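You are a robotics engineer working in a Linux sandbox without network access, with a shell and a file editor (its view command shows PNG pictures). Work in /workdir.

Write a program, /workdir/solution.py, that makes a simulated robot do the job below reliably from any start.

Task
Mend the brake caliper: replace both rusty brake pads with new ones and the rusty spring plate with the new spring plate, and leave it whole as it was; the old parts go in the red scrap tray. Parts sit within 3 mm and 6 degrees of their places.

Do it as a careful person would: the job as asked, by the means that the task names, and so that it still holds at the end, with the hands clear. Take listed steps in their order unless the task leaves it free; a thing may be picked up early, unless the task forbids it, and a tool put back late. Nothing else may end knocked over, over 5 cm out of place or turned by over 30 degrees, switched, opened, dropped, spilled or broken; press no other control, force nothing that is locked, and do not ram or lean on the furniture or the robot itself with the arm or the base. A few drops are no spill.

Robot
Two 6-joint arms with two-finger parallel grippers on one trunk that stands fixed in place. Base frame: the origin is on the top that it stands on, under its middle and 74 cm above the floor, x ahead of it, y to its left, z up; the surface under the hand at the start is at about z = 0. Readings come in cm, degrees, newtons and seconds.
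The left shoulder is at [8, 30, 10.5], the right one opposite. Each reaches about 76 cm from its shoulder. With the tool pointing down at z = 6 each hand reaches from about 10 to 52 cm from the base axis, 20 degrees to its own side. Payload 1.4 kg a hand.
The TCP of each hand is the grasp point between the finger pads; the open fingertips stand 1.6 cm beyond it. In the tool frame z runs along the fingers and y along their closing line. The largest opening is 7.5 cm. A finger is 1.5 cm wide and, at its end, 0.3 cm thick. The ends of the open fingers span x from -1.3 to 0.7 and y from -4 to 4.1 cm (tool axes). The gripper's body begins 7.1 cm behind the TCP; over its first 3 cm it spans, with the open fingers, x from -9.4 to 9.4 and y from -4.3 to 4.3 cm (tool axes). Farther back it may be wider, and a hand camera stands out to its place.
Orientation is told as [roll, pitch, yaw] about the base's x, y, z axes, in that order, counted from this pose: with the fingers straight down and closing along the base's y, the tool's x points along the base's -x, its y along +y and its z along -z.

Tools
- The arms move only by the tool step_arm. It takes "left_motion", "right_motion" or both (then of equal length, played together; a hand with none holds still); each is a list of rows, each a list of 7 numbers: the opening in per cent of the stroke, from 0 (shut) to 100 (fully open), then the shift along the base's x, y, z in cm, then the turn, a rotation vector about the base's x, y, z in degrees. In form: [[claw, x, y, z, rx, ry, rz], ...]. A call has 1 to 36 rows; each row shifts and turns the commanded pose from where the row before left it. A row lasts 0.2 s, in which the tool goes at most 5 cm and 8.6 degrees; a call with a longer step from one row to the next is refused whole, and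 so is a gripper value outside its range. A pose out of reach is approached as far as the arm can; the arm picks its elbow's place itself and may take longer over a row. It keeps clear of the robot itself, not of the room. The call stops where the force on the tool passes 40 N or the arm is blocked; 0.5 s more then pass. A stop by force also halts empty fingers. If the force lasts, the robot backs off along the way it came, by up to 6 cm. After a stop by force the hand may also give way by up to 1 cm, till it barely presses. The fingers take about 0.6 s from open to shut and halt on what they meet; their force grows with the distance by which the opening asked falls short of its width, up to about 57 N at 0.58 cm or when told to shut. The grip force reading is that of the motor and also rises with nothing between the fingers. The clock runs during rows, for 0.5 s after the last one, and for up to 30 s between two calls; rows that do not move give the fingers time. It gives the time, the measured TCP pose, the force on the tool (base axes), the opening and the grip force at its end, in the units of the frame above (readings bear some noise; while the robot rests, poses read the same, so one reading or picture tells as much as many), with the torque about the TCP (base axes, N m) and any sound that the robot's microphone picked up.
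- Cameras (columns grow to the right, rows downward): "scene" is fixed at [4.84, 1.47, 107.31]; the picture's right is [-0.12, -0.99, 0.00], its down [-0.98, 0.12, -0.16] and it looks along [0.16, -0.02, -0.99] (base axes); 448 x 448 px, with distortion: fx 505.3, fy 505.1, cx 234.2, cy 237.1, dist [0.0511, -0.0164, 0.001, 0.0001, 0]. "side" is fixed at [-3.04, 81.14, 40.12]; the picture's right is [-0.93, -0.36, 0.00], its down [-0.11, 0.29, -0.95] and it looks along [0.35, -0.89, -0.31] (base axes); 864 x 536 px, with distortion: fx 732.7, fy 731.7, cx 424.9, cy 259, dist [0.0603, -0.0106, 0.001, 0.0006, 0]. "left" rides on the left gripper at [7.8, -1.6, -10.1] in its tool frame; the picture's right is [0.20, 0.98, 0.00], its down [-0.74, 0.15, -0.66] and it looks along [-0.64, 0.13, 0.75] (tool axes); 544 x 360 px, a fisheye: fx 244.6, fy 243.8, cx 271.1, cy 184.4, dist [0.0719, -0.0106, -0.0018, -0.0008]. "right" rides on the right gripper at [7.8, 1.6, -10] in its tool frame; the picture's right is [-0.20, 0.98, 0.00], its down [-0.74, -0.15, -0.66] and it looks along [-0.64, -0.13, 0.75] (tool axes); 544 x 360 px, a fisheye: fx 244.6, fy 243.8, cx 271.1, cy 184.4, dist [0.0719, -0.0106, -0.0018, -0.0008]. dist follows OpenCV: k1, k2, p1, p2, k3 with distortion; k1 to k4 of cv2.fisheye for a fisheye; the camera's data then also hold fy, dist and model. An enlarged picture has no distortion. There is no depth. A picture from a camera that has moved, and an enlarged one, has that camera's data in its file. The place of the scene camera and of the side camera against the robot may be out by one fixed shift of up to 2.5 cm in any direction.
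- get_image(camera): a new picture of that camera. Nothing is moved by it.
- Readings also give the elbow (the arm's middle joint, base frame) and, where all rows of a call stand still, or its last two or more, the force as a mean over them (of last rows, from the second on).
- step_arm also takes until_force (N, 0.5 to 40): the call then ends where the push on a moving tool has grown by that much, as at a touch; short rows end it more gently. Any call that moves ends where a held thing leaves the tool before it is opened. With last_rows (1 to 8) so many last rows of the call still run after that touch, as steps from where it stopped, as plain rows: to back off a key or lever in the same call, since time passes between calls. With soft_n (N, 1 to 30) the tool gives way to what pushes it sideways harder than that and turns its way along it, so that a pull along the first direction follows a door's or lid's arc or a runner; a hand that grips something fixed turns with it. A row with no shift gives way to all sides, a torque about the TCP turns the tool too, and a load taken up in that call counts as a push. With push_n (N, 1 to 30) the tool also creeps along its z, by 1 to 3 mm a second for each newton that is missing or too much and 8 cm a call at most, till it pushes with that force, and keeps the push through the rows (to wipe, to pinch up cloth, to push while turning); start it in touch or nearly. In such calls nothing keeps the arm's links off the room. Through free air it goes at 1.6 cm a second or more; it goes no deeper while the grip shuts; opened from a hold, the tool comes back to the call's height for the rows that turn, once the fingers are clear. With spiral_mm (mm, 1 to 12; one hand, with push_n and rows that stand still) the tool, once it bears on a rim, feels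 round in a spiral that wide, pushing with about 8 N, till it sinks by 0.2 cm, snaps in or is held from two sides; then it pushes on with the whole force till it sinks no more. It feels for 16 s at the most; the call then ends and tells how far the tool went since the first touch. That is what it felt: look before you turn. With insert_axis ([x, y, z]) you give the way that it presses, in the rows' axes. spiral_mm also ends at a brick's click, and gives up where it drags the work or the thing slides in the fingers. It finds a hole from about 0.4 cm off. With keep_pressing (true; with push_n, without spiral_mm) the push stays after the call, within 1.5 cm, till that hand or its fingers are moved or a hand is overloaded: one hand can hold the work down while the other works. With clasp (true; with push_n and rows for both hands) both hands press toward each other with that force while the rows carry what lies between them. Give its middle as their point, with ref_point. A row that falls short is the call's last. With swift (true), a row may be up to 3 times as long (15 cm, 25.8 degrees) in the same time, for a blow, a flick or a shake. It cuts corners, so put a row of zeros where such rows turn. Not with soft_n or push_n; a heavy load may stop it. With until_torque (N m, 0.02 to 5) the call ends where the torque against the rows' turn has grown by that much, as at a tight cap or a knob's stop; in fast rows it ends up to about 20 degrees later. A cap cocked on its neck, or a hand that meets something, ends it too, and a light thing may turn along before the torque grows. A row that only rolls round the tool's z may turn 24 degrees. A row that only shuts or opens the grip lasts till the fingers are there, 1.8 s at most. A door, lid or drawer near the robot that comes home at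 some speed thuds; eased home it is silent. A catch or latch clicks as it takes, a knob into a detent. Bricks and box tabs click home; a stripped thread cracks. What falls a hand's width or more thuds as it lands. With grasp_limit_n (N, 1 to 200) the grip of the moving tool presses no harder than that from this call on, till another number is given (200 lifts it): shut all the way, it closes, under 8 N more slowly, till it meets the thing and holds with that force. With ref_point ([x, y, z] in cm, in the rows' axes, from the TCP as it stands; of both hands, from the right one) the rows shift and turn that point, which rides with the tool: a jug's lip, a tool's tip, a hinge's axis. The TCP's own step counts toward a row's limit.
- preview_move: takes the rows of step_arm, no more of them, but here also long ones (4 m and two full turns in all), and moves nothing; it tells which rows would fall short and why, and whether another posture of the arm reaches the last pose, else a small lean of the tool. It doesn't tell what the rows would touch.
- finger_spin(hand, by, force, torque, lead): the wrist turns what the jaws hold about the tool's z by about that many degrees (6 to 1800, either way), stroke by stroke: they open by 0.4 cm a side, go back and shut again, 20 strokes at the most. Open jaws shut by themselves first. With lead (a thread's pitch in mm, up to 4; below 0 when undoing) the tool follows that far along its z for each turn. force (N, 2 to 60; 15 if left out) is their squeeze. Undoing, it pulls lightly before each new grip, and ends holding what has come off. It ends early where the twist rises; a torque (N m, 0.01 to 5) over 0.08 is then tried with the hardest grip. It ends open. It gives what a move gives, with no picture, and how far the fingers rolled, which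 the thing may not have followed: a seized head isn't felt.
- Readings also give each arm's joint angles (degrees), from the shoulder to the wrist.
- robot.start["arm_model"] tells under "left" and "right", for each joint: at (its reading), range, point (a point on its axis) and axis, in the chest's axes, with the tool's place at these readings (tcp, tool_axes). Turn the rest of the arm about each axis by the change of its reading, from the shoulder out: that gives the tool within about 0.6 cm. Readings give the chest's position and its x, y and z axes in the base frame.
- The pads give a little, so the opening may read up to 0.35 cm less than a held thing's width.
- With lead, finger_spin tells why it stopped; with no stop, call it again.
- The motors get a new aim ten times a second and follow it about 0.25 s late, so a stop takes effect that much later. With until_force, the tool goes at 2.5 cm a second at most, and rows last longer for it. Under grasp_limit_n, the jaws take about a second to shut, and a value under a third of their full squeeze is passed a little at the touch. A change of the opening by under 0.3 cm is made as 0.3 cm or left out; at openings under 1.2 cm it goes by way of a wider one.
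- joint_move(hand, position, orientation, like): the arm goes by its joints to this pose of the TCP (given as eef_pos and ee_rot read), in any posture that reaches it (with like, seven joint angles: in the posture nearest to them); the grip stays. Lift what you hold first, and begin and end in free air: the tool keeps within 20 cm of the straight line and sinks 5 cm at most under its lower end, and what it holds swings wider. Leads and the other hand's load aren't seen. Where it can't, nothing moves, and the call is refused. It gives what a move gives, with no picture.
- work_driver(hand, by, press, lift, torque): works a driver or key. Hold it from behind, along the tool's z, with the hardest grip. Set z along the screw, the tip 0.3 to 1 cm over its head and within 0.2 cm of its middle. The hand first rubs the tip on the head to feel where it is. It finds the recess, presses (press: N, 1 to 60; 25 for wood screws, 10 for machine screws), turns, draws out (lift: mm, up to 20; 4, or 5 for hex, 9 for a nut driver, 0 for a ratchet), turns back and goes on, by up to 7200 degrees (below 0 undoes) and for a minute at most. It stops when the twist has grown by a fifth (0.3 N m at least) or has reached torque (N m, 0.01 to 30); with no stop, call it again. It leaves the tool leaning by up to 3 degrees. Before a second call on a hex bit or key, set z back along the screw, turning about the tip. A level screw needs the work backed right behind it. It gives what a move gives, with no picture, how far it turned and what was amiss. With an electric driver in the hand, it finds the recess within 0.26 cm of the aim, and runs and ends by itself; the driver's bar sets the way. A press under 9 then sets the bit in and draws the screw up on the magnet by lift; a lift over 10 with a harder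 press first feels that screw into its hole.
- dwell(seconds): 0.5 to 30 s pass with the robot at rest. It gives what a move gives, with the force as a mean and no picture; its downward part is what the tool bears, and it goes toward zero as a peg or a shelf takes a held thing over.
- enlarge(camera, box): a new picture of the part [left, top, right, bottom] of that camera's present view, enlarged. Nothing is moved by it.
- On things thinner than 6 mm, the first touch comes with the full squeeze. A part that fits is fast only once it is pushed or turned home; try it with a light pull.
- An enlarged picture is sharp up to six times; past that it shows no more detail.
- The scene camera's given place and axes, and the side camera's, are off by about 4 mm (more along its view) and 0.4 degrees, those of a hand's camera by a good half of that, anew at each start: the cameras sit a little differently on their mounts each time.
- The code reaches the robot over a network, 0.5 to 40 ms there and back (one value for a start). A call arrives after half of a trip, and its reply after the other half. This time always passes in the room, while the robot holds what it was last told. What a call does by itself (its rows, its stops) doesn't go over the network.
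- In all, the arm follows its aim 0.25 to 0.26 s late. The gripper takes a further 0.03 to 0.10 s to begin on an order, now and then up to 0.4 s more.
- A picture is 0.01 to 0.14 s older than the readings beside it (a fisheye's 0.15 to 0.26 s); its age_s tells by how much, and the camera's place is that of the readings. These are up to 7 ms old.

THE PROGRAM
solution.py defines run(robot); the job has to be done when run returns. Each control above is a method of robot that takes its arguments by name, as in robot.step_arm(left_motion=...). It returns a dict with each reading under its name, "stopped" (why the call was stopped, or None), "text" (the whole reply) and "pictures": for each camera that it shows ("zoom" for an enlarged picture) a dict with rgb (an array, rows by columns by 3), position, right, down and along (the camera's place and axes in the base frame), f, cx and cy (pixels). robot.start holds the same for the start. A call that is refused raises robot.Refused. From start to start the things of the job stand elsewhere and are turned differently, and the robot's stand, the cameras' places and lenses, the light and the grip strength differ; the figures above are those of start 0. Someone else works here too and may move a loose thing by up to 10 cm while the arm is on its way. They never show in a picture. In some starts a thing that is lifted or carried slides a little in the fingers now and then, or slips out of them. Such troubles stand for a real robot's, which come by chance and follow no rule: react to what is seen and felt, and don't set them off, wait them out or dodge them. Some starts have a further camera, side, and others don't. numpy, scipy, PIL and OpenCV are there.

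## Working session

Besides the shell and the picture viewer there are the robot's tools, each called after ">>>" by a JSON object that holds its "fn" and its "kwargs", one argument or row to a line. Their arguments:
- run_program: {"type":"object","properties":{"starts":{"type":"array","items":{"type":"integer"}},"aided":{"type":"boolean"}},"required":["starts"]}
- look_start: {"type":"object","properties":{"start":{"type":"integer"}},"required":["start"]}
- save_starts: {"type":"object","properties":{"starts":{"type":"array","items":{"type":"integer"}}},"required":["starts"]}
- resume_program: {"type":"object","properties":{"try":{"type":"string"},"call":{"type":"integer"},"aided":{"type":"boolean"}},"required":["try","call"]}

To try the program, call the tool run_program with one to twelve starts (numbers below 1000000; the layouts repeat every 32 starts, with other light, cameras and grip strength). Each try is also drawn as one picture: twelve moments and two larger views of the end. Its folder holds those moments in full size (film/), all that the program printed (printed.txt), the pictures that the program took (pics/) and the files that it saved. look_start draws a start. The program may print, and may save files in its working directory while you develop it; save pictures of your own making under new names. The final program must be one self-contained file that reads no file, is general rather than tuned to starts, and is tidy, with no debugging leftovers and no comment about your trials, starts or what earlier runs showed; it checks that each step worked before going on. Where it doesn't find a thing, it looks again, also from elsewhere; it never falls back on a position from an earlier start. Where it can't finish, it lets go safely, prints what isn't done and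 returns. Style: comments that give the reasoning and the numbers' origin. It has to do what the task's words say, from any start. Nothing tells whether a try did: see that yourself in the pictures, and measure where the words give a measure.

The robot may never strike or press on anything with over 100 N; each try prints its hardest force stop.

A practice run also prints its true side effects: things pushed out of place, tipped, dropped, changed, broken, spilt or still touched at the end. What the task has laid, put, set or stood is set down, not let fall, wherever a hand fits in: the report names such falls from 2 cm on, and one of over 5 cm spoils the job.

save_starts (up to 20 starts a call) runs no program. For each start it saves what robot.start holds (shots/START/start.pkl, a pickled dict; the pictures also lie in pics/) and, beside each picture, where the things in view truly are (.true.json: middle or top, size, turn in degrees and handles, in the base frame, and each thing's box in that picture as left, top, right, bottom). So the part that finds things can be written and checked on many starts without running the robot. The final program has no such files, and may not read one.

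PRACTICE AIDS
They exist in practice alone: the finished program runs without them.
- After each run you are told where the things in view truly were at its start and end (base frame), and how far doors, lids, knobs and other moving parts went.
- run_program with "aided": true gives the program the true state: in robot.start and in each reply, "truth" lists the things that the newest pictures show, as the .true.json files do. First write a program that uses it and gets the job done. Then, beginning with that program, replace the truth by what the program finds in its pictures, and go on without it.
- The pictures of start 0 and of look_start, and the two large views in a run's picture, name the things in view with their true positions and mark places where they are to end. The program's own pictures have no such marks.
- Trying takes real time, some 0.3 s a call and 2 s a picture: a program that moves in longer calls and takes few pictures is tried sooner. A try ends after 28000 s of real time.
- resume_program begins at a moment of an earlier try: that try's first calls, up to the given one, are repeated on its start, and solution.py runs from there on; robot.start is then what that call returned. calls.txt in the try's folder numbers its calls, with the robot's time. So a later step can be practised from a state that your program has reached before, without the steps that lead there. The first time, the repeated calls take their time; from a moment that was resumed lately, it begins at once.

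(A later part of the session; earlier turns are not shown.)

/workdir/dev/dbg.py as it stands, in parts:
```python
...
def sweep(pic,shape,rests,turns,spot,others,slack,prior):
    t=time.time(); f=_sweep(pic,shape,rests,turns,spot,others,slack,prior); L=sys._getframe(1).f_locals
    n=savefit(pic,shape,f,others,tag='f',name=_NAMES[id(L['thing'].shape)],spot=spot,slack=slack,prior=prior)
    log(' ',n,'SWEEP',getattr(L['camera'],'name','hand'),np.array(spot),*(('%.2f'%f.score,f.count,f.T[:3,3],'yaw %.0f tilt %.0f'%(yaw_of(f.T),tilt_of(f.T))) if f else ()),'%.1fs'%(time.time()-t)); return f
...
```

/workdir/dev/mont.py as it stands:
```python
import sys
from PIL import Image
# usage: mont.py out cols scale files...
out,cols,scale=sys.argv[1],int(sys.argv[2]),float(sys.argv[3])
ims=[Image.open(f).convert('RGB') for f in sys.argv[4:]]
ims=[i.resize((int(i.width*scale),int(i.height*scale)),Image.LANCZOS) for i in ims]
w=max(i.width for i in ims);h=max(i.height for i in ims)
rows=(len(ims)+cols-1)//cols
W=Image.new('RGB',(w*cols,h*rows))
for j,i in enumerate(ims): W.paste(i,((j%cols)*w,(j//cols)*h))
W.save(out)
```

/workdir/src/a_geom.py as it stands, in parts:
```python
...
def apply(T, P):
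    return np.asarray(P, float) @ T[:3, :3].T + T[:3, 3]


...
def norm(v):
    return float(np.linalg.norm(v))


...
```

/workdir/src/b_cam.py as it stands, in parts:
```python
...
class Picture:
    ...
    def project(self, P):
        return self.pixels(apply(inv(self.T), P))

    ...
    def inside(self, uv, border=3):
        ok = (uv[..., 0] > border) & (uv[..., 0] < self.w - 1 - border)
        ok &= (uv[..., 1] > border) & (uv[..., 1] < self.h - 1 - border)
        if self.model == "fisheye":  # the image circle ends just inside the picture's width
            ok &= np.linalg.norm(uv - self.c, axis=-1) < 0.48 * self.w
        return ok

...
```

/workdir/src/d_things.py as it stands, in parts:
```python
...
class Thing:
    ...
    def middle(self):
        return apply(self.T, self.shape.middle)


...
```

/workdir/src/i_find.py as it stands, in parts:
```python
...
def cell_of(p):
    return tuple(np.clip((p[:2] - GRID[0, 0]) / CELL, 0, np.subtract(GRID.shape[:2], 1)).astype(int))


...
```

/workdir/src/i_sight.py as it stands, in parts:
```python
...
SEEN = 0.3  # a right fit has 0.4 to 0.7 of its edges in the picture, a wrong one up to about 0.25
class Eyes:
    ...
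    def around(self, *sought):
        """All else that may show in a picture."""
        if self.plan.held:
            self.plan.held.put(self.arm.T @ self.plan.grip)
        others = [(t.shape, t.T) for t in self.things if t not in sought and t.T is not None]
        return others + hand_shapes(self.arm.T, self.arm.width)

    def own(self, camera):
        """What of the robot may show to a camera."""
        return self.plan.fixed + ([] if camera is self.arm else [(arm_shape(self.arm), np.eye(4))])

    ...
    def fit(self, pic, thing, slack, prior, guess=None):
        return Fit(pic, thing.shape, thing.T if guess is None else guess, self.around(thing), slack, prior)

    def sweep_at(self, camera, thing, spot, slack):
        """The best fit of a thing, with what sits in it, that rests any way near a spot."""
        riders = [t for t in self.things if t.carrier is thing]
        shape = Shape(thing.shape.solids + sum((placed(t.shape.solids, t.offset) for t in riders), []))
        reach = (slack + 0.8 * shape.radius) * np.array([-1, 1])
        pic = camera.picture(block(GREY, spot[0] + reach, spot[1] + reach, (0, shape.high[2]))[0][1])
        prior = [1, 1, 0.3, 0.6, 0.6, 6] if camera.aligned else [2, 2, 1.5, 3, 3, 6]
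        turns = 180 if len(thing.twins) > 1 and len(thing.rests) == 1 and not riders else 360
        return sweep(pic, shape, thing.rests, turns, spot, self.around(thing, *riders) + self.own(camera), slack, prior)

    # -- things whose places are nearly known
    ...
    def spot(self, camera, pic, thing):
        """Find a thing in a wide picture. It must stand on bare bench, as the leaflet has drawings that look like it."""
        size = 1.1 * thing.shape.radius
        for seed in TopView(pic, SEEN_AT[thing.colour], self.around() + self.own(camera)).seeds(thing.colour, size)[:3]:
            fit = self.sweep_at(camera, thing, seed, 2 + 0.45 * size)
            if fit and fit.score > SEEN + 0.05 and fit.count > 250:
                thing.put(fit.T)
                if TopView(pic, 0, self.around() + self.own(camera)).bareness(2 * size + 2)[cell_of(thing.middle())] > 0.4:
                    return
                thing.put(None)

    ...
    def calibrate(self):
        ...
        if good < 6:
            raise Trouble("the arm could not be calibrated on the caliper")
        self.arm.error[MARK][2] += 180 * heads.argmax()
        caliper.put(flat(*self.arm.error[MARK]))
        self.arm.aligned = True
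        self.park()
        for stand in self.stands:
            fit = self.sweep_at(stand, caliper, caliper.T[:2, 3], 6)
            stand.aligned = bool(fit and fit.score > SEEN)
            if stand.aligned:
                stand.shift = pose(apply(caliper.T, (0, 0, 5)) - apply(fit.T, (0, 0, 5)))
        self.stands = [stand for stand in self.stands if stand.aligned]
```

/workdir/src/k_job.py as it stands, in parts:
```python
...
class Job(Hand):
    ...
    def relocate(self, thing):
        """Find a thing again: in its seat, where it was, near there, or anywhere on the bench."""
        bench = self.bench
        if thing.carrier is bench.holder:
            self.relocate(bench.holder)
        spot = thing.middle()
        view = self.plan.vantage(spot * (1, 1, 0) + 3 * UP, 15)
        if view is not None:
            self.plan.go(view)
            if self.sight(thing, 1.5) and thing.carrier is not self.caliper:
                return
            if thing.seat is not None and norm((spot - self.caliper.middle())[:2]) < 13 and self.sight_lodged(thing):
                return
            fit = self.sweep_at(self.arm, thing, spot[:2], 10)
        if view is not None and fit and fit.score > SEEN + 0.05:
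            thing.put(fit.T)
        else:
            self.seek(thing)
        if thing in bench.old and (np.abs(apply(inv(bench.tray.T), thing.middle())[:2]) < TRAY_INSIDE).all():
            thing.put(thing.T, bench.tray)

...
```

>>> {"fn": "run_program", "kwargs": {
  "starts": [73,64,67,80]
}}

```text
start 73: the program ran to its end; ended at 573 s after 490 calls; force stops 0; side effects: none; picture: runs/024_start73/film.png
truly, at the start (base frame, cm): new blue brake pad middle [22.1, -17.2, 4.8], turned -35.0 degrees; new blue brake pad middle [17.5, -14.0, 4.8], turned 145.0 degrees; new spring plate middle [15.4, 0.5, 1.7], turned 142.0 degrees; pad pin middle [36.5, -25.6, 8.4], turned -45.0 degrees; pad pin middle [41.8, -20.2, 8.4], turned -45.0 degrees; rusty brake pad middle [39.8, -23.6, 7.2], turned -45.0 degrees; rusty brake pad middle [37.2, -21.0, 7.2], turned 135.0 degrees; rusty spring plate middle [38.5, -22.3, 8.9], turned -45.0 degrees; red scrap tray inside top [63.3, -42.1, 0.4], turned -45.0 degrees; pad paste tub middle [33.2, 31.8, 2.8], turned -57.0 degrees; caliper cleaner aerosol middle [24.7, 41.7, 10.0], turned -37.0 degrees; leaflet middle [50.2, -4.6, 13.3], turned -47.0 degrees; pad holder middle [19.8, -15.6, 1.2], turned -35.0 degrees; red scrap tray middle [63.3, -42.1, 1.8], turned -45.0 degrees; sleeve case middle [74.6, 46.5, 16.8], turned 140.0 degrees; sleeve case lid middle [73.6, 45.4, 22.3], turned to -0.0 degrees (shut 0.0, open 105.0)
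truly, at the end (base frame, cm): new blue brake pad middle [37.2, -21.1, 7.2], turned 135.0 degrees; new blue brake pad middle [39.8, -23.5, 7.2], turned -45.0 degrees; new spring plate middle [38.5, -22.3, 8.9], turned 135.0 degrees; pad pin middle [36.5, -25.6, 8.4], turned 45.0 degrees; pad pin middle [41.8, -20.2, 8.4], turned 45.0 degrees; rusty brake pad middle [70.9, -42.6, 1.2], turned -47.0 degrees; rusty brake pad middle [63.6, -49.9, 1.2], turned 133.0 degrees; rusty spring plate middle [54.2, -40.9, 2.1], turned -45.0 degrees; red scrap tray inside top [63.3, -42.1, 0.4], turned -45.0 degrees; caliper cleaner aerosol middle [24.7, 41.7, 10.0], turned -37.0 degrees; pad paste tub middle [33.2, 31.8, 2.8], turned -57.0 degrees; pad holder middle [19.8, -15.6, 1.2], turned -35.0 degrees
truly, parts that move: sleeve case lid turns from 0 (shut) to 105 (open) degrees: -0 at the start, -0 to -0 on the way, -0 at the end
The caliper is mended, and the old parts are in the tray.

start 64: the program ran to its end; ended at 282 s after 116 calls; force stops 0; side effects: none; picture: runs/024_start64/film.png
truly, at the start (base frame, cm): new blue brake pad middle [41.1, 23.5, 4.8], turned -94.0 degrees; new blue brake pad middle [41.5, 29.1, 4.8], turned 86.0 degrees; new spring plate middle [16.6, 20.4, 1.7], turned 178.0 degrees; pad pin middle [27.7, 6.1, 8.4], turned -90.0 degrees; pad pin middle [35.3, 6.1, 8.4], turned -90.0 degrees; rusty brake pad middle [31.5, 5.2, 7.2], turned -90.0 degrees; rusty brake pad middle [31.5, 8.8, 7.2], turned 90.0 degrees; rusty spring plate middle [31.5, 7.0, 8.9], turned -90.0 degrees; red scrap tray inside top [35.0, -24.5, 0.4], turned -90.0 degrees; pad holder middle [41.3, 26.3, 1.2], turned -94.0 degrees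; red scrap tray middle [35.0, -24.5, 1.8], turned -90.0 degrees; leaflet middle [62.5, 17.0, 13.3], turned -86.0 degrees; caliper brush middle [62.9, -35.5, 1.9], turned -81.0 degrees; pad paste tub middle [66.0, 49.0, 2.8], turned -102.0 degrees; caliper cleaner aerosol middle [67.0, 62.0, 10.0], turned -82.0 degrees
truly, at the end (base frame, cm): new blue brake pad middle [41.1, 23.5, 4.8], turned -94.0 degrees; new blue brake pad middle [41.5, 29.1, 4.8], turned 86.0 degrees; new spring plate middle [16.6, 20.4, 1.7], turned 178.0 degrees; pad pin middle [27.7, 6.1, 8.4], turned -90.0 degrees; pad pin middle [35.3, 6.1, 8.4], turned -90.0 degrees; rusty brake pad middle [31.5, 5.2, 7.2], turned -90.0 degrees; rusty brake pad middle [31.5, 8.8, 7.2], turned 90.0 degrees; rusty spring plate middle [31.5, 7.0, 8.9], turned -90.0 degrees; red scrap tray inside top [35.0, -24.5, 0.4], turned -90.0 degrees; red scrap tray middle [35.0, -24.5, 1.8], turned -90.0 degrees; pad holder middle [41.3, 26.3, 1.2], turned -94.0 degrees
TROUBLE not found: new spring plate @run,run,g,seek #115
Gave up: not found: new spring plate. Not done: take out a pin, take out a pin, scrap a rusty spring plate, scrap a rusty pad, scrap a rusty pad, fit a new pad, fit a new pad, fit a new spring plate, put back a pin, put back a pin.

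start 67: the program ran to its end; ended at 617 s after 492 calls; force stops 0; side effects: none; picture: runs/024_start67/film.png
truly, at the start (base frame, cm): new blue brake pad middle [19.8, -22.5, 4.8], turned -84.0 degrees; new blue brake pad middle [19.3, -16.9, 4.8], turned 96.0 degrees; new spring plate middle [17.9, 0.6, 1.7], turned 151.0 degrees; pad pin middle [36.5, -25.6, 8.4], turned -45.0 degrees; pad pin middle [41.8, -20.2, 8.4], turned -45.0 degrees; rusty brake pad middle [39.8, -23.6, 7.2], turned -45.0 degrees; rusty brake pad middle [37.2, -21.0, 7.2], turned 135.0 degrees; rusty spring plate middle [38.5, -22.3, 8.9], turned -45.0 degrees; red scrap tray inside top [63.3, -42.1, 0.4], turned -45.0 degrees; pad paste tub middle [33.2, 31.8, 2.8], turned -57.0 degrees; caliper cleaner aerosol middle [24.7, 41.7, 10.0], turned -37.0 degrees; pad holder middle [19.6, -19.7, 1.2], turned -84.0 degrees; red scrap tray middle [63.3, -42.1, 1.8], turned -45.0 degrees; leaflet middle [59.7, -0.8, 13.3], turned -48.0 degrees
truly, at the end (base frame, cm): new blue brake pad middle [37.2, -21.1, 7.2], turned 135.0 degrees; new blue brake pad middle [39.8, -23.5, 7.2], turned -45.0 degrees; new spring plate middle [38.7, -22.3, 8.9], turned 135.0 degrees; pad pin middle [36.5, -25.6, 8.4], turned 44.0 degrees; pad pin middle [41.8, -20.2, 8.4], turned -136.0 degrees; rusty brake pad middle [71.7, -41.4, 1.2], turned -42.0 degrees; rusty brake pad middle [63.9, -50.1, 1.2], turned 138.0 degrees; rusty spring plate middle [54.8, -40.7, 2.1], turned -45.0 degrees; red scrap tray inside top [63.3, -42.1, 0.4], turned -45.0 degrees; caliper cleaner aerosol middle [24.7, 41.7, 10.0], turned -37.0 degrees; pad paste tub middle [33.2, 31.8, 2.8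], turned -57.0 degrees; pad holder middle [19.5, -19.7, 1.2], turned -84.0 degrees
The caliper is mended, and the old parts are in the tray.

start 80: the program ran to its end; ended at 536 s after 444 calls; force stops 0; side effects: none; picture: runs/024_start80/film.png
truly, at the start (base frame, cm): new blue brake pad middle [15.8, -9.5, 4.8], turned -61.0 degrees; new blue brake pad middle [13.1, -4.6, 4.8], turned 119.0 degrees; new spring plate middle [12.0, 19.0, 1.7], turned 114.0 degrees; pad pin middle [29.4, -25.6, 8.4], turned -45.0 degrees; pad pin middle [34.8, -20.2, 8.4], turned -45.0 degrees; rusty brake pad middle [32.8, -23.6, 7.2], turned -45.0 degrees; rusty brake pad middle [30.2, -21.0, 7.2], turned 135.0 degrees; rusty spring plate middle [31.5, -22.3, 8.9], turned -45.0 degrees; red scrap tray inside top [56.2, -42.1, 0.4], turned -45.0 degrees; pad paste tub middle [26.2, 31.8, 2.8], turned -57.0 degrees; caliper cleaner aerosol middle [17.7, 41.7, 10.0], turned -37.0 degrees; pad holder middle [14.5, -7.0, 1.2], turned -61.0 degrees; red scrap tray middle [56.2, -42.1, 1.8], turned -45.0 degrees; leaflet middle [58.1, -5.0, 13.3], turned -47.0 degrees; sleeve case middle [67.5, 46.5, 16.8], turned 140.0 degrees; sleeve case lid middle [66.5, 45.4, 22.3], turned to -0.0 degrees (shut 0.0, open 105.0)
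truly, at the end (base frame, cm): new blue brake pad middle [32.7, -23.5, 7.2], turned -45.0 degrees; new blue brake pad middle [30.2, -21.1, 7.2], turned 135.0 degrees; new spring plate middle [31.4, -22.3, 8.9], turned -45.0 degrees; pad pin middle [29.4, -25.6, 8.4], turned -135.0 degrees; pad pin middle [34.8, -20.2, 8.4], turned -129.0 degrees; rusty brake pad middle [63.7, -42.0, 1.2], turned -46.0 degrees; rusty brake pad middle [56.7, -49.9, 1.2], turned 135.0 degrees; rusty spring plate middle [47.1, -40.6, 2.1], turned -45.0 degrees; red scrap tray inside top [56.2, -42.1, 0.4], turned -45.0 degrees; caliper cleaner aerosol middle [17.7, 41.7, 10.0], turned -37.0 degrees; pad paste tub middle [26.2, 31.8, 2.8], turned -57.0 degrees
truly, parts that move: sleeve case lid turns from 0 (shut) to 105 (open) degrees: -0 at the start, -0 to -0 on the way, -0 at the end
The caliper is mended, and the old parts are in the tray.
```

```bash
cd /workdir/runs/024_start64 && grep -v '^    [a-z]' log.txt | sed -n '/seek tray/,$p' | cut -c1-130; python3 ../../dev/mont.py ../../dev/m.png 4 0.8 $(ls f*_view.jpg | tail -n +2)
```

```text
===== seek tray pad holder new spring plate #55 170s
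  f025_view
  f026_TRAY SWEEP scene [ 36.5 -24. ] 0.51 664 [ 34.09 -24.89   0.06] yaw 89 tilt 1 8.1s
     bareness 0.67
  f027_NEW_SPRING SWEEP scene [ 20.5 -12.5] 0.21 141 [ 23.49 -14.71   3.31] yaw -136 tilt 148 3.2s
  f028_NEW_SPRING SWEEP scene [14. 18.] 0.62 98 [15.87 21.01  0.  ] yaw -3 tilt 0 2.6s
  f029_NEW_SPRING SWEEP scene [ 31.5 -10. ] 0.19 178 [ 43.98 -13.38   3.4 ] yaw -127 tilt 148 3.5s
  f030_view
  f031_HOLDER SWEEP hand [42.5 28.5] 0.53 811 [40.55 26.67 -0.08] yaw 87 tilt 0 2.2s
     bareness 0.91
  f032_NEW_SPRING SWEEP hand [16. 21.] 0.68 139 [15.88 20.73  0.03] yaw 178 tilt 0 2.9s
  f033_NEW_SPRING SWEEP hand [ 24.5 -10.5] 0.23 79 [ 24.11 -13.52   3.28] yaw -173 tilt 148 3.4s
  f034_NEW_SPRING SWEEP hand [73. 20.] 0.14 377 [69.85 24.23  0.04] yaw -113 tilt 0 3.2s
  f035_view
  f036_NEW_SPRING SWEEP hand [16. 20.] 0.72 203 [15.89 20.7   0.01] yaw 178 tilt 0 3.0s
  f037_NEW_SPRING SWEEP hand [11. 39.] 0.13 198 [10.37 40.28  3.32] yaw 0 tilt 148 3.2s
  f038_NEW_SPRING SWEEP hand [ 60.  -27.5] 0.39 153 [ 60.51 -32.88   3.29] yaw -132 tilt 148 3.1s
  f039_view
  f040_NEW_SPRING SWEEP hand [ 60. -27.] 0.21 251 [ 68.94 -30.83   3.41] yaw -98 tilt 149 3.1s
  f041_NEW_SPRING SWEEP hand [ 33.5 -10. ] 0.20 294 [31.43 -9.31  3.27] yaw 179 tilt 148 3.1s
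  f042_NEW_SPRING SWEEP hand [37.  19.5] 0.19 226 [36.69 23.49 -0.05] yaw -170 tilt 0 3.0s
  f043_view
  f044_NEW_SPRING SWEEP hand [16. 21.] 0.65 211 [15.9  20.72  0.1 ] yaw -2 tilt 0 3.3s
  f045_NEW_SPRING SWEEP hand [ 60. -27.] 0.23 258 [ 69.99 -40.72   3.41] yaw -89 tilt 148 3.3s
  f046_NEW_SPRING SWEEP hand [  3.5 -19. ] 0.27 48 [  4.82 -20.98   3.3 ] yaw 178 tilt 148 2.9s
  f047_view
  f048_NEW_SPRING SWEEP hand [16.  20.5] 0.73 206 [15.92 20.72  0.03] yaw 178 tilt 0 3.1s
  f049_NEW_SPRING SWEEP hand [ 5.5 39.5] 0.11 290 [ 4.02 40.53  3.29] yaw 50 tilt 148 3.5s
  f050_NEW_SPRING SWEEP hand [ 8.  29.5] 0.25 193 [ 8.12 28.97 -0.  ] yaw -0 tilt 0 2.9s
  f051_view
  f052_NEW_SPRING SWEEP hand [ 59.5 -27. ] 0.16 422 [ 60.41 -30.17   3.29] yaw -67 tilt 149 2.9s
  f053_NEW_SPRING SWEEP hand [  4. -19.] 0.21 136 [  7.91 -23.16   3.37] yaw 180 tilt 148 3.4s
  f054_NEW_SPRING SWEEP hand [ 36. -55.] 0.19 209 [ 41.05 -57.69  -0.05] yaw 23 tilt 0 3.3s
  f055_view
  f056_NEW_SPRING SWEEP hand [65.5 31.5] 0.27 361 [62.79 28.45  3.24] yaw -126 tilt 148 3.4s
  f057_NEW_SPRING SWEEP hand [52.  32.5] 0.29 323 [49.49 29.15  3.32] yaw -133 tilt 148 3.5s
  f058_NEW_SPRING SWEEP hand [75. 24.] 0.19 200 [78.06 24.96  3.33] yaw -99 tilt 148 3.3s
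  f059_view
  f060_NEW_SPRING SWEEP hand [16.  18.5] 0.63 221 [15.86 20.7  -0.04] yaw 178 tilt 0 3.2s
  f061_NEW_SPRING SWEEP hand [ 60. -27.] 0.18 242 [ 62.05 -32.05   0.01] yaw -159 tilt 0 3.2s
  f062_NEW_SPRING SWEEP hand [56. -6.] 0.18 375 [57.2  -4.25 -0.05] yaw -115 tilt 0 3.3s
  f063_view
  f064_NEW_SPRING SWEEP hand [ 7. 33.] 0.21 176 [ 7.41 30.37  3.29] yaw 131 tilt 148 2.7s
TROUBLE not found: new spring plate @run,run,g,seek #115
===== stand_back #115 419s
```

View /workdir/dev/m.png

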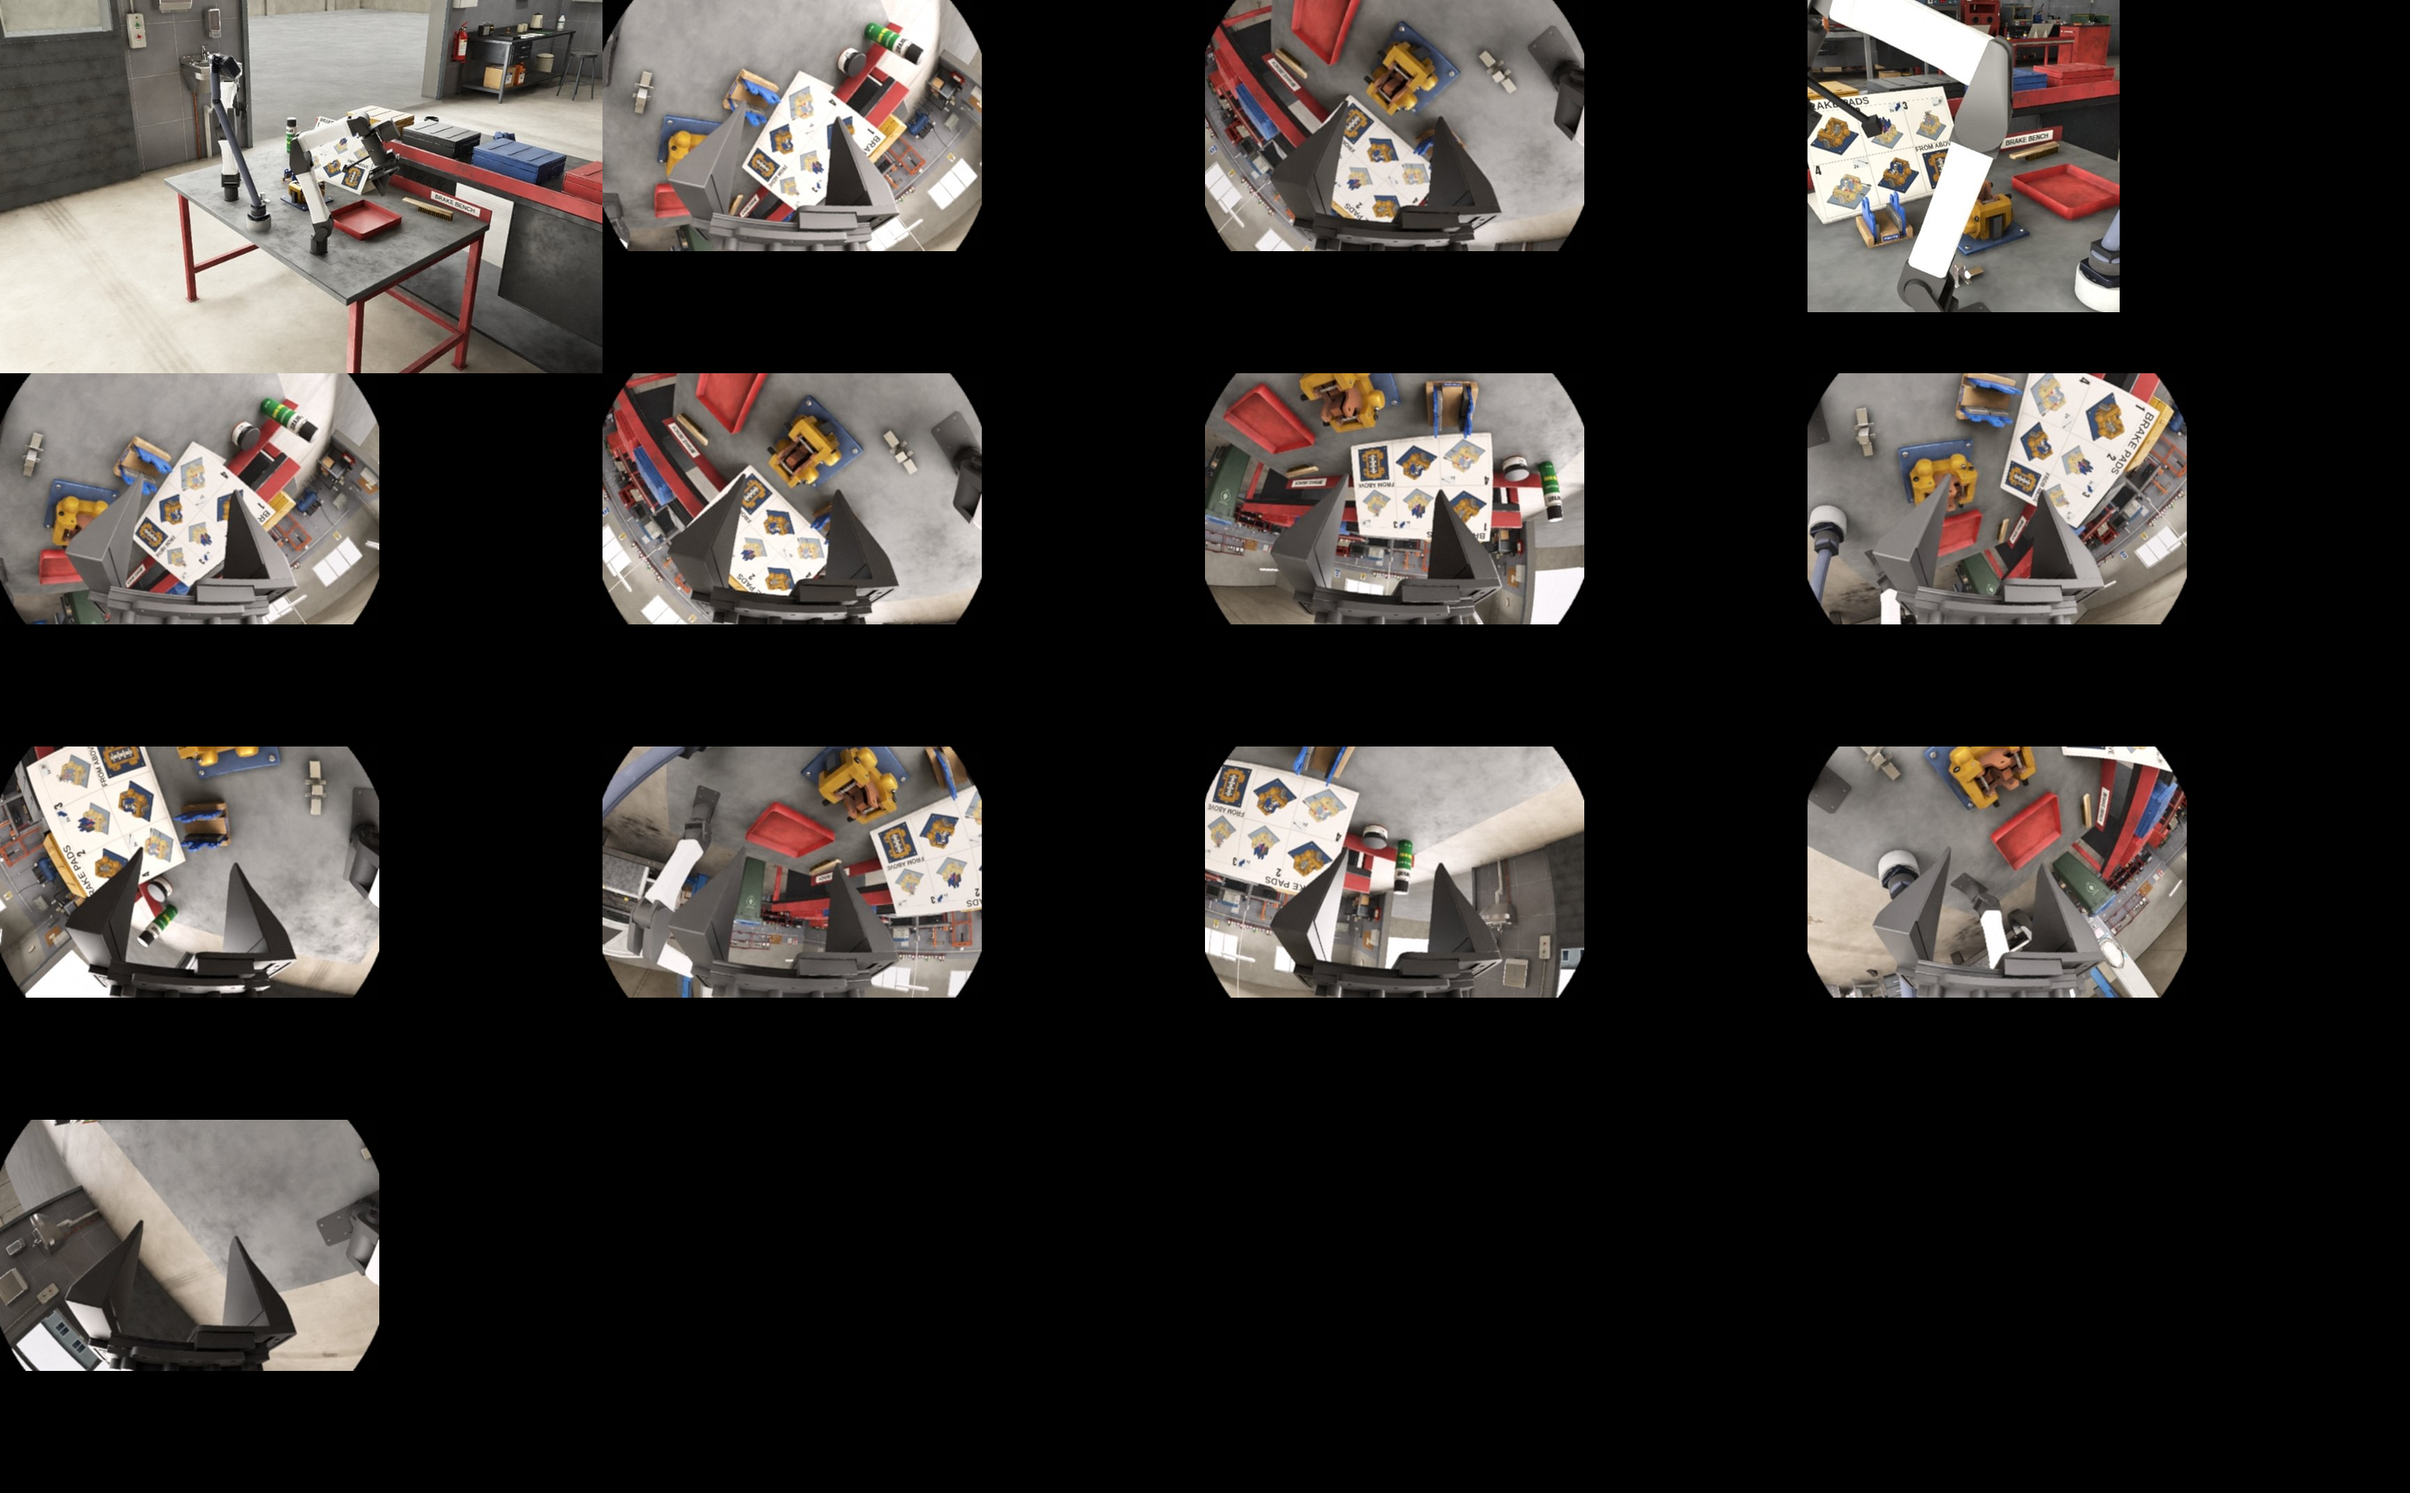

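```bash
cd /workdir && python3 - <<'E'
s=open('src/i_sight.py').read()
s=s.replace('''            if fit and fit.score > SEEN + 0.05 and fit.count > 250:
''','''            if fit and pic.inside(pic.project(apply(fit.T, thing.points))).mean() > 0.8:
''')
s=s.replace('''        """The best fit of a thing, with what sits in it, that rests any way near a spot."""''','''        """The fit of a thing, with what sits in it, that rests any way near a spot; None if it is not there."""''')
s=s.replace('''        return sweep(pic, shape, thing.rests, turns, spot, self.around(thing, *riders) + self.own(camera), slack, prior)
''','''        fit = sweep(pic, shape, thing.rests, turns, spot, self.around(thing, *riders) + self.own(camera), slack, prior)
        # Of the many poses tried, some suit by chance, and the more so the fewer edges they have in view.
        return fit if fit and fit.count and fit.score > SEEN - 0.02 + 2 / np.sqrt(fit.count) else None
''')
s=s.replace("stand.aligned = bool(fit and fit.score > SEEN)","stand.aligned = fit is not None")
open('src/i_sight.py','w').write(s)
s=open('src/k_job.py').read()
s=s.replace('''        spot = thing.middle()
        view =''','''        spot, fit = thing.middle(), None
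        view =''')
s=s.replace("        if view is not None and fit and fit.score > SEEN + 0.05:\n","        if fit:\n")
open('src/k_job.py','w').write(s)
E
grep -v '^    [a-z]' runs/024_start64/log.txt | sed '/seek tray/,$d' | cut -c1-130; for k in 73 67 80; do echo; grep -E 'SWEEP|bareness|TRAY|lodged' runs/024_start$k/log.txt | cut -c1-110; done
```

```text
===== seek caliper #4 9s
  f001_view
  f002_CALIPER SWEEP scene [29.5  0.5] 0.52 161 [32.47  5.54  0.45] yaw 89 tilt 1 8.3s
  f003_CALIPER SWEEP scene [ 58.5 -34. ] 0.22 292 [ 63.   -30.37   0.08] yaw -77 tilt 2 4.5s
  f004_CALIPER SWEEP scene [39.  29.5] 0.18 430 [48.54 18.03  0.28] yaw -81 tilt 1 7.9s
  f005_view
  f006_CALIPER SWEEP side [ 60.  -42.5] 0.19 630 [ 67.18 -41.79  -0.05] yaw -3 tilt 2 5.4s
  f007_view
  f008_CALIPER SWEEP hand [26.5  8. ] 0.18 160 [32.5  -0.19 -0.02] yaw 0 tilt 0 1.6s
  f009_CALIPER SWEEP hand [41.5 29.5] 0.14 705 [53.98 21.04  0.61] yaw 40 tilt 2 5.4s
  f010_view
  f011_CALIPER SWEEP hand [32.  7.] 0.45 815 [31.25  6.57  0.48] yaw -86 tilt 2 6.1s
     bareness 0.84
  -> [('caliper', [31.2, 6.6, 0.5], -86)] [[0.0, 0.0, 0.0], [0.0, 0.0, 0.0]]
===== calibrate #21 101s
  f012_CALIPER SWEEP hand [31.25  6.57] 0.46 695 [31.23  6.03  0.46] yaw -86 tilt 3 4.2s
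  f013_CALIPER sight_caliper 0.46 778 [-0.01 -0.01  0.03 -0.02 -0.04 -0.01]
  f014_CALIPER sight_caliper 0.47 796 [ 0.29 -0.38  0.12  0.31 -1.18 -0.32]
  f015_CALIPER sight_caliper 0.51 723 [-0.19 -0.24 -0.29 -0.61  0.19  0.12]
  f016_CALIPER sight_caliper 0.46 697 [-0.1  -0.13 -0.08 -0.69  0.26 -0.47]
  f017_CALIPER sight_caliper 0.50 686 [-0.07  0.01 -0.03  0.16  0.34 -0.  ]
  f018_CALIPER sight_caliper 0.51 838 [ 0.07 -0.04  0.02  0.03  0.07 -0.23]
  f019_CALIPER sight_caliper 0.47 741 [-0.06 -0.    0.04  0.02 -0.02 -0.03]
  f020_CALIPER sight_caliper 0.49 755 [-0.04  0.05  0.04 -0.01 -0.1   0.12]
  f021_CALIPER sight_caliper 0.46 731 [ 0.06 -0.02  0.   -0.02 -0.19  0.06]
  f022_CALIPER sight_caliper 0.45 720 [ 0.05 -0.04  0.05  0.07 -0.13 -0.19]
  f023_CALIPER SWEEP scene [30.82  7.32] 0.51 158 [32.08  5.97  0.79] yaw -90 tilt 0 1.0s
  f024_CALIPER SWEEP side [30.82  7.32] 0.16 127 [34.87  5.4  -0.18] yaw 66 tilt 1 0.7s
  -> [('caliper', [30.8, 7.3, 0.0], -90)] [[-1.3, 1.4, -0.8]]

  f002_CALIPER SWEEP scene [ 38.5 -21.5] 0.57 937 [ 38.61 -21.65   2.44] yaw -45 tilt 0 12.1s
     bareness 0.53
  f003_CALIPER SWEEP hand [ 38.61 -21.65] 0.49 684 [ 37.67 -22.87  -0.77] yaw -44 tilt 2 3.7s
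  f014_CALIPER SWEEP scene [ 38.84 -21.89] 0.59 924 [ 38.6  -21.67   2.35] yaw -45 tilt 0 4.4s
  f015_CALIPER SWEEP side [ 38.84 -21.89] 0.41 602 [ 38.78 -21.74   1.3 ] yaw -45 tilt 0 3.7s
  f017_TRAY SWEEP scene [ 64. -41.] 0.55 601 [ 63.73 -41.49  -0.07] yaw 135 tilt 0 7.8s
     bareness 0.62
  f018_HOLDER SWEEP scene [ 18. -14.] 0.63 875 [ 20.08 -15.34  -0.24] yaw 146 tilt 0 2.5s
     bareness 0.73
  f019_NEW_SPRING SWEEP scene [15.5 -0.5] 0.73 347 [15.62  0.7  -0.09] yaw -37 tilt 0 3.0s
     bareness 0.86
  f036_TRAY sight 0.61 673 [-0.31 -0.16 -0.    0.11  0.11 -0.05]
  f042_TRAY sight 0.46 345 [-0.18  0.49  0.26 -0.31  0.03 -0.18]
  f046_TRAY sight 0.61 410 [ 0.09 -0.34  0.16 -0.13  0.02  0.09]
  f056_NEW_PAD sight_lodged 0.59 378 [-0.11 -0.06  0.   -0.    0.55  0.02]
  f064_NEW_PAD sight_lodged 0.44 327 [-0.03  0.04  0.02 -0.34 -0.64  0.07]
  f068_NEW_SPRING sight_lodged 0.73 379 [-0.11  0.   -0.06 -0.33  0.16 -0.03]
  f071_PIN sight_lodged 0.54 114 [-0.13  0.01  0.    0.    0.03 -0.28]
  f077_PIN sight_lodged 0.48 110 [-0.18 -0.01 -0.    0.    0.04 -0.36]

  f002_CALIPER SWEEP scene [ 39.5 -22. ] 0.64 573 [ 38.33 -21.63   1.65] yaw -45 tilt 0 10.1s
     bareness 0.46
  f003_CALIPER SWEEP hand [ 38.33 -21.63] 0.50 724 [ 39.3  -21.32  -0.14] yaw -41 tilt 2 6.9s
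  f014_CALIPER SWEEP scene [ 37.78 -22.18] 0.65 582 [ 38.42 -21.88   1.73] yaw -45 tilt 0 3.3s
  f015_CALIPER SWEEP side [ 37.78 -22.18] 0.46 602 [ 38.84 -21.97   1.91] yaw -45 tilt 0 3.7s
  f017_TRAY SWEEP scene [ 57.5 -35. ] 0.17 665 [ 61.65 -41.4   -0.16] yaw 134 tilt 1 7.8s
  f018_TRAY SWEEP scene [25.5 60.5] 0.14 429 [29.77 20.54 -0.13] yaw 114 tilt 0 6.2s
  f019_HOLDER SWEEP scene [54.5 -4.5] 0.22 841 [56.76  7.21 -0.06] yaw 179 tilt 0 1.8s
  f020_NEW_SPRING SWEEP scene [39.5 54. ] 0.27 330 [48.16 34.73 -0.23] yaw 1 tilt 0 3.0s
  f021_NEW_SPRING SWEEP scene [47.  62.5] 0.29 281 [44.56 90.69  3.24] yaw -174 tilt 148 2.9s
  f022_NEW_SPRING SWEEP scene [ 3. 61.] 0.31 34 [-9.91 77.85  1.99] yaw 35 tilt 108 3.2s
  f024_HOLDER SWEEP side [ 18.  -16.5] 0.57 877 [ 18.89 -19.65  -0.01] yaw 96 tilt 0 2.7s
     bareness 0.92
  f025_NEW_SPRING SWEEP side [18.  2.] 0.20 299 [16.2   0.51  3.31] yaw -102 tilt 148 3.2s
  f026_NEW_SPRING SWEEP side [32.5 28.5] 0.36 190 [30.65 31.17  3.36] yaw -96 tilt 148 5.0s
  f027_NEW_SPRING SWEEP side [ 12.5 -53. ] 0.20 263 [ 13.72 -51.88   3.27] yaw -136 tilt 148 3.7s
  f029_TRAY SWEEP hand [ 64.  -41.5] 0.59 691 [ 63.42 -42.21  -0.37] yaw 135 tilt 1 7.6s
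     bareness 0.86
  f030_NEW_SPRING SWEEP hand [18.   1.5] 0.56 247 [17.27  0.72 -0.13] yaw -29 tilt 0 3.2s
  f031_NEW_SPRING SWEEP hand [ 48.5 -47. ] 0.11 278 [ 48.36 -41.66   3.34] yaw -100 tilt 148 3.2s
  f032_NEW_SPRING SWEEP hand [ 41.5 -32. ] 0.31 29 [ 40.85 -26.01   3.26] yaw -76 tilt 148 3.2s
  f034_NEW_SPRING SWEEP hand [17. -2.] 0.75 302 [17.34  0.86  0.01] yaw -29 tilt 0 3.0s
     bareness 0.86
  f047_TRAY sight 0.58 690 [ 0.44 -0.11  0.13 -0.22 -0.55  0.47]
  f051_TRAY sight 0.32 362 [-0.22 -0.14  0.12  0.03 -0.19  2.  ]
  f055_TRAY sight 0.54 383 [ 0.26  0.58  0.25  0.18  0.12 -1.84]
  f065_NEW_PAD sight_lodged 0.61 369 [-0.03 -0.02  0.02  0.28  0.59 -0.05]
  f072_NEW_PAD sight_lodged 0.41 305 [-0.04  0.11  0.01  0.06 -0.35 -0.14]
  f073_NEW_PAD sight_lodged 0.41 305 [-0.    0.14 -0.82 -0.43 -0.39  0.16]
  f077_NEW_SPRING sight_lodged 0.74 381 [ 0.22  0.03 -0.06 -0.45 -0.04 -0.46]
  f080_PIN sight_lodged 0.55 108 [-0.2   0.02 -0.   -0.    0.01 -0.16]
  f083_PIN sight_lodged 0.58 105 [-0.14  0.   -0.    0.    0.03 -0.24]

  f002_CALIPER SWEEP scene [ 33.  -21.5] 0.53 587 [ 31.9  -20.84   1.27] yaw -45 tilt 0 9.7s
     bareness 0.55
  f003_CALIPER SWEEP hand [ 31.9  -20.84] 0.47 693 [ 30.22 -23.05  -1.08] yaw 132 tilt 4 4.1s
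  f014_CALIPER SWEEP scene [ 32.71 -22.31] 0.54 578 [ 31.93 -20.96   1.29] yaw -45 tilt 0 3.5s
  f015_CALIPER SWEEP side [ 32.71 -22.31] 0.47 591 [ 31.11 -21.99   1.28] yaw -45 tilt 0 3.7s
  f017_TRAY SWEEP scene [ 55.5 -34.5] 0.21 773 [ 56.7  -45.83   0.08] yaw 45 tilt 1 7.2s
  f018_TRAY SWEEP scene [29.5 54.5] 0.16 506 [20.4  46.62 -0.02] yaw 44 tilt 0 6.5s
  f019_HOLDER SWEEP scene [56.  -8.5] 0.16 613 [61.43 -4.08  0.05] yaw -102 tilt 0 1.8s
  f020_HOLDER SWEEP scene [55.   7.5] 0.17 852 [59.61  0.37  0.17] yaw 169 tilt 0 1.8s
  f021_NEW_SPRING SWEEP scene [59.5 60.5] 0.27 235 [61.28 89.15  3.29] yaw -6 tilt 148 3.0s
  f022_NEW_SPRING SWEEP scene [48.  46.5] 0.32 315 [44.69 30.29  3.15] yaw 75 tilt 148 3.0s
  f023_NEW_SPRING SWEEP scene [46.5 -8. ] 0.19 383 [51.99  7.68  2.07] yaw 178 tilt 108 3.1s
  f025_TRAY SWEEP side [52. 25.] 0.34 793 [54.78 34.01  0.17] yaw 134 tilt 1 7.1s
  f026_TRAY SWEEP side [ 62.  -32.5] 0.27 243 [ 57.48 -41.38  -0.1 ] yaw 134 tilt 0 4.0s
  f027_HOLDER SWEEP side [17.5 -4. ] 0.57 800 [15.97 -7.   -0.08] yaw -61 tilt 0 2.2s
     bareness 0.88
  f028_NEW_SPRING SWEEP side [11.  18.5] 0.60 386 [13.46 19.11  0.05] yaw 113 tilt 0 4.0s
     bareness 0.87
  f030_TRAY SWEEP hand [ 59. -42.] 0.61 701 [ 58.14 -42.54  -0.23] yaw 134 tilt 1 7.0s
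     bareness 0.81
  f042_TRAY sight 0.52 731 [ 0.35 -0.01  0.3  -0.06  0.5   0.38]
  f046_TRAY sight 0.40 369 [-0.01  0.07  0.26 -0.16 -0.02  0.18]
  f050_TRAY sight 0.61 392 [-0.13 -0.3  -0.01 -0.02 -0.01 -0.11]
  f057_NEW_PAD sight_lodged 0.56 382 [ 0.   -0.03  0.02  0.2   0.51  0.14]
  f061_NEW_PAD sight_lodged 0.43 294 [-0.04  0.02  0.08 -0.44 -0.56  0.45]
  f065_NEW_SPRING sight_lodged 0.73 359 [ 0.03 -0.13 -0.04 -0.34  0.07 -0.22]
  f068_PIN sight_lodged 0.59 106 [-0.15 -0.03 -0.    0.    0.02 -0.06]
  f071_PIN sight_lodged 0.54 105 [-0.12  0.   -0.    0.    0.02 -0.09]
```

```bash
cd /workdir && python3 - <<'E'
s=open('src/i_sight.py').read()
s=s.replace("[cell_of(thing.middle())] > 0.4:","[cell_of(thing.middle())] > 0.3:")
s=s.replace('''        # Of the many poses tried, some suit by chance, and the more so the fewer edges they have in view.
        return fit if fit and fit.count and fit.score > SEEN - 0.02 + 2 / np.sqrt(fit.count) else None
''','''        # Of the many poses tried, some suit by chance, and the more so the fewer edges they have in view.
        if fit and fit.score > SEEN - 0.02 + 2 / np.sqrt(fit.count + 1) and norm(apply(fit.T, shape.middle)[:2] - spot) < 2 * slack:
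            return fit
        return None
''')
open('src/i_sight.py','w').write(s)
E
cd runs/024_start67;  python3 ../../dev/mont.py ../../dev/m.png 3 1 f080*.jpg f083*.jpg f051*.jpg f072*.jpg f077*.jpg f065*.jpg
```

```text
(no output)
```

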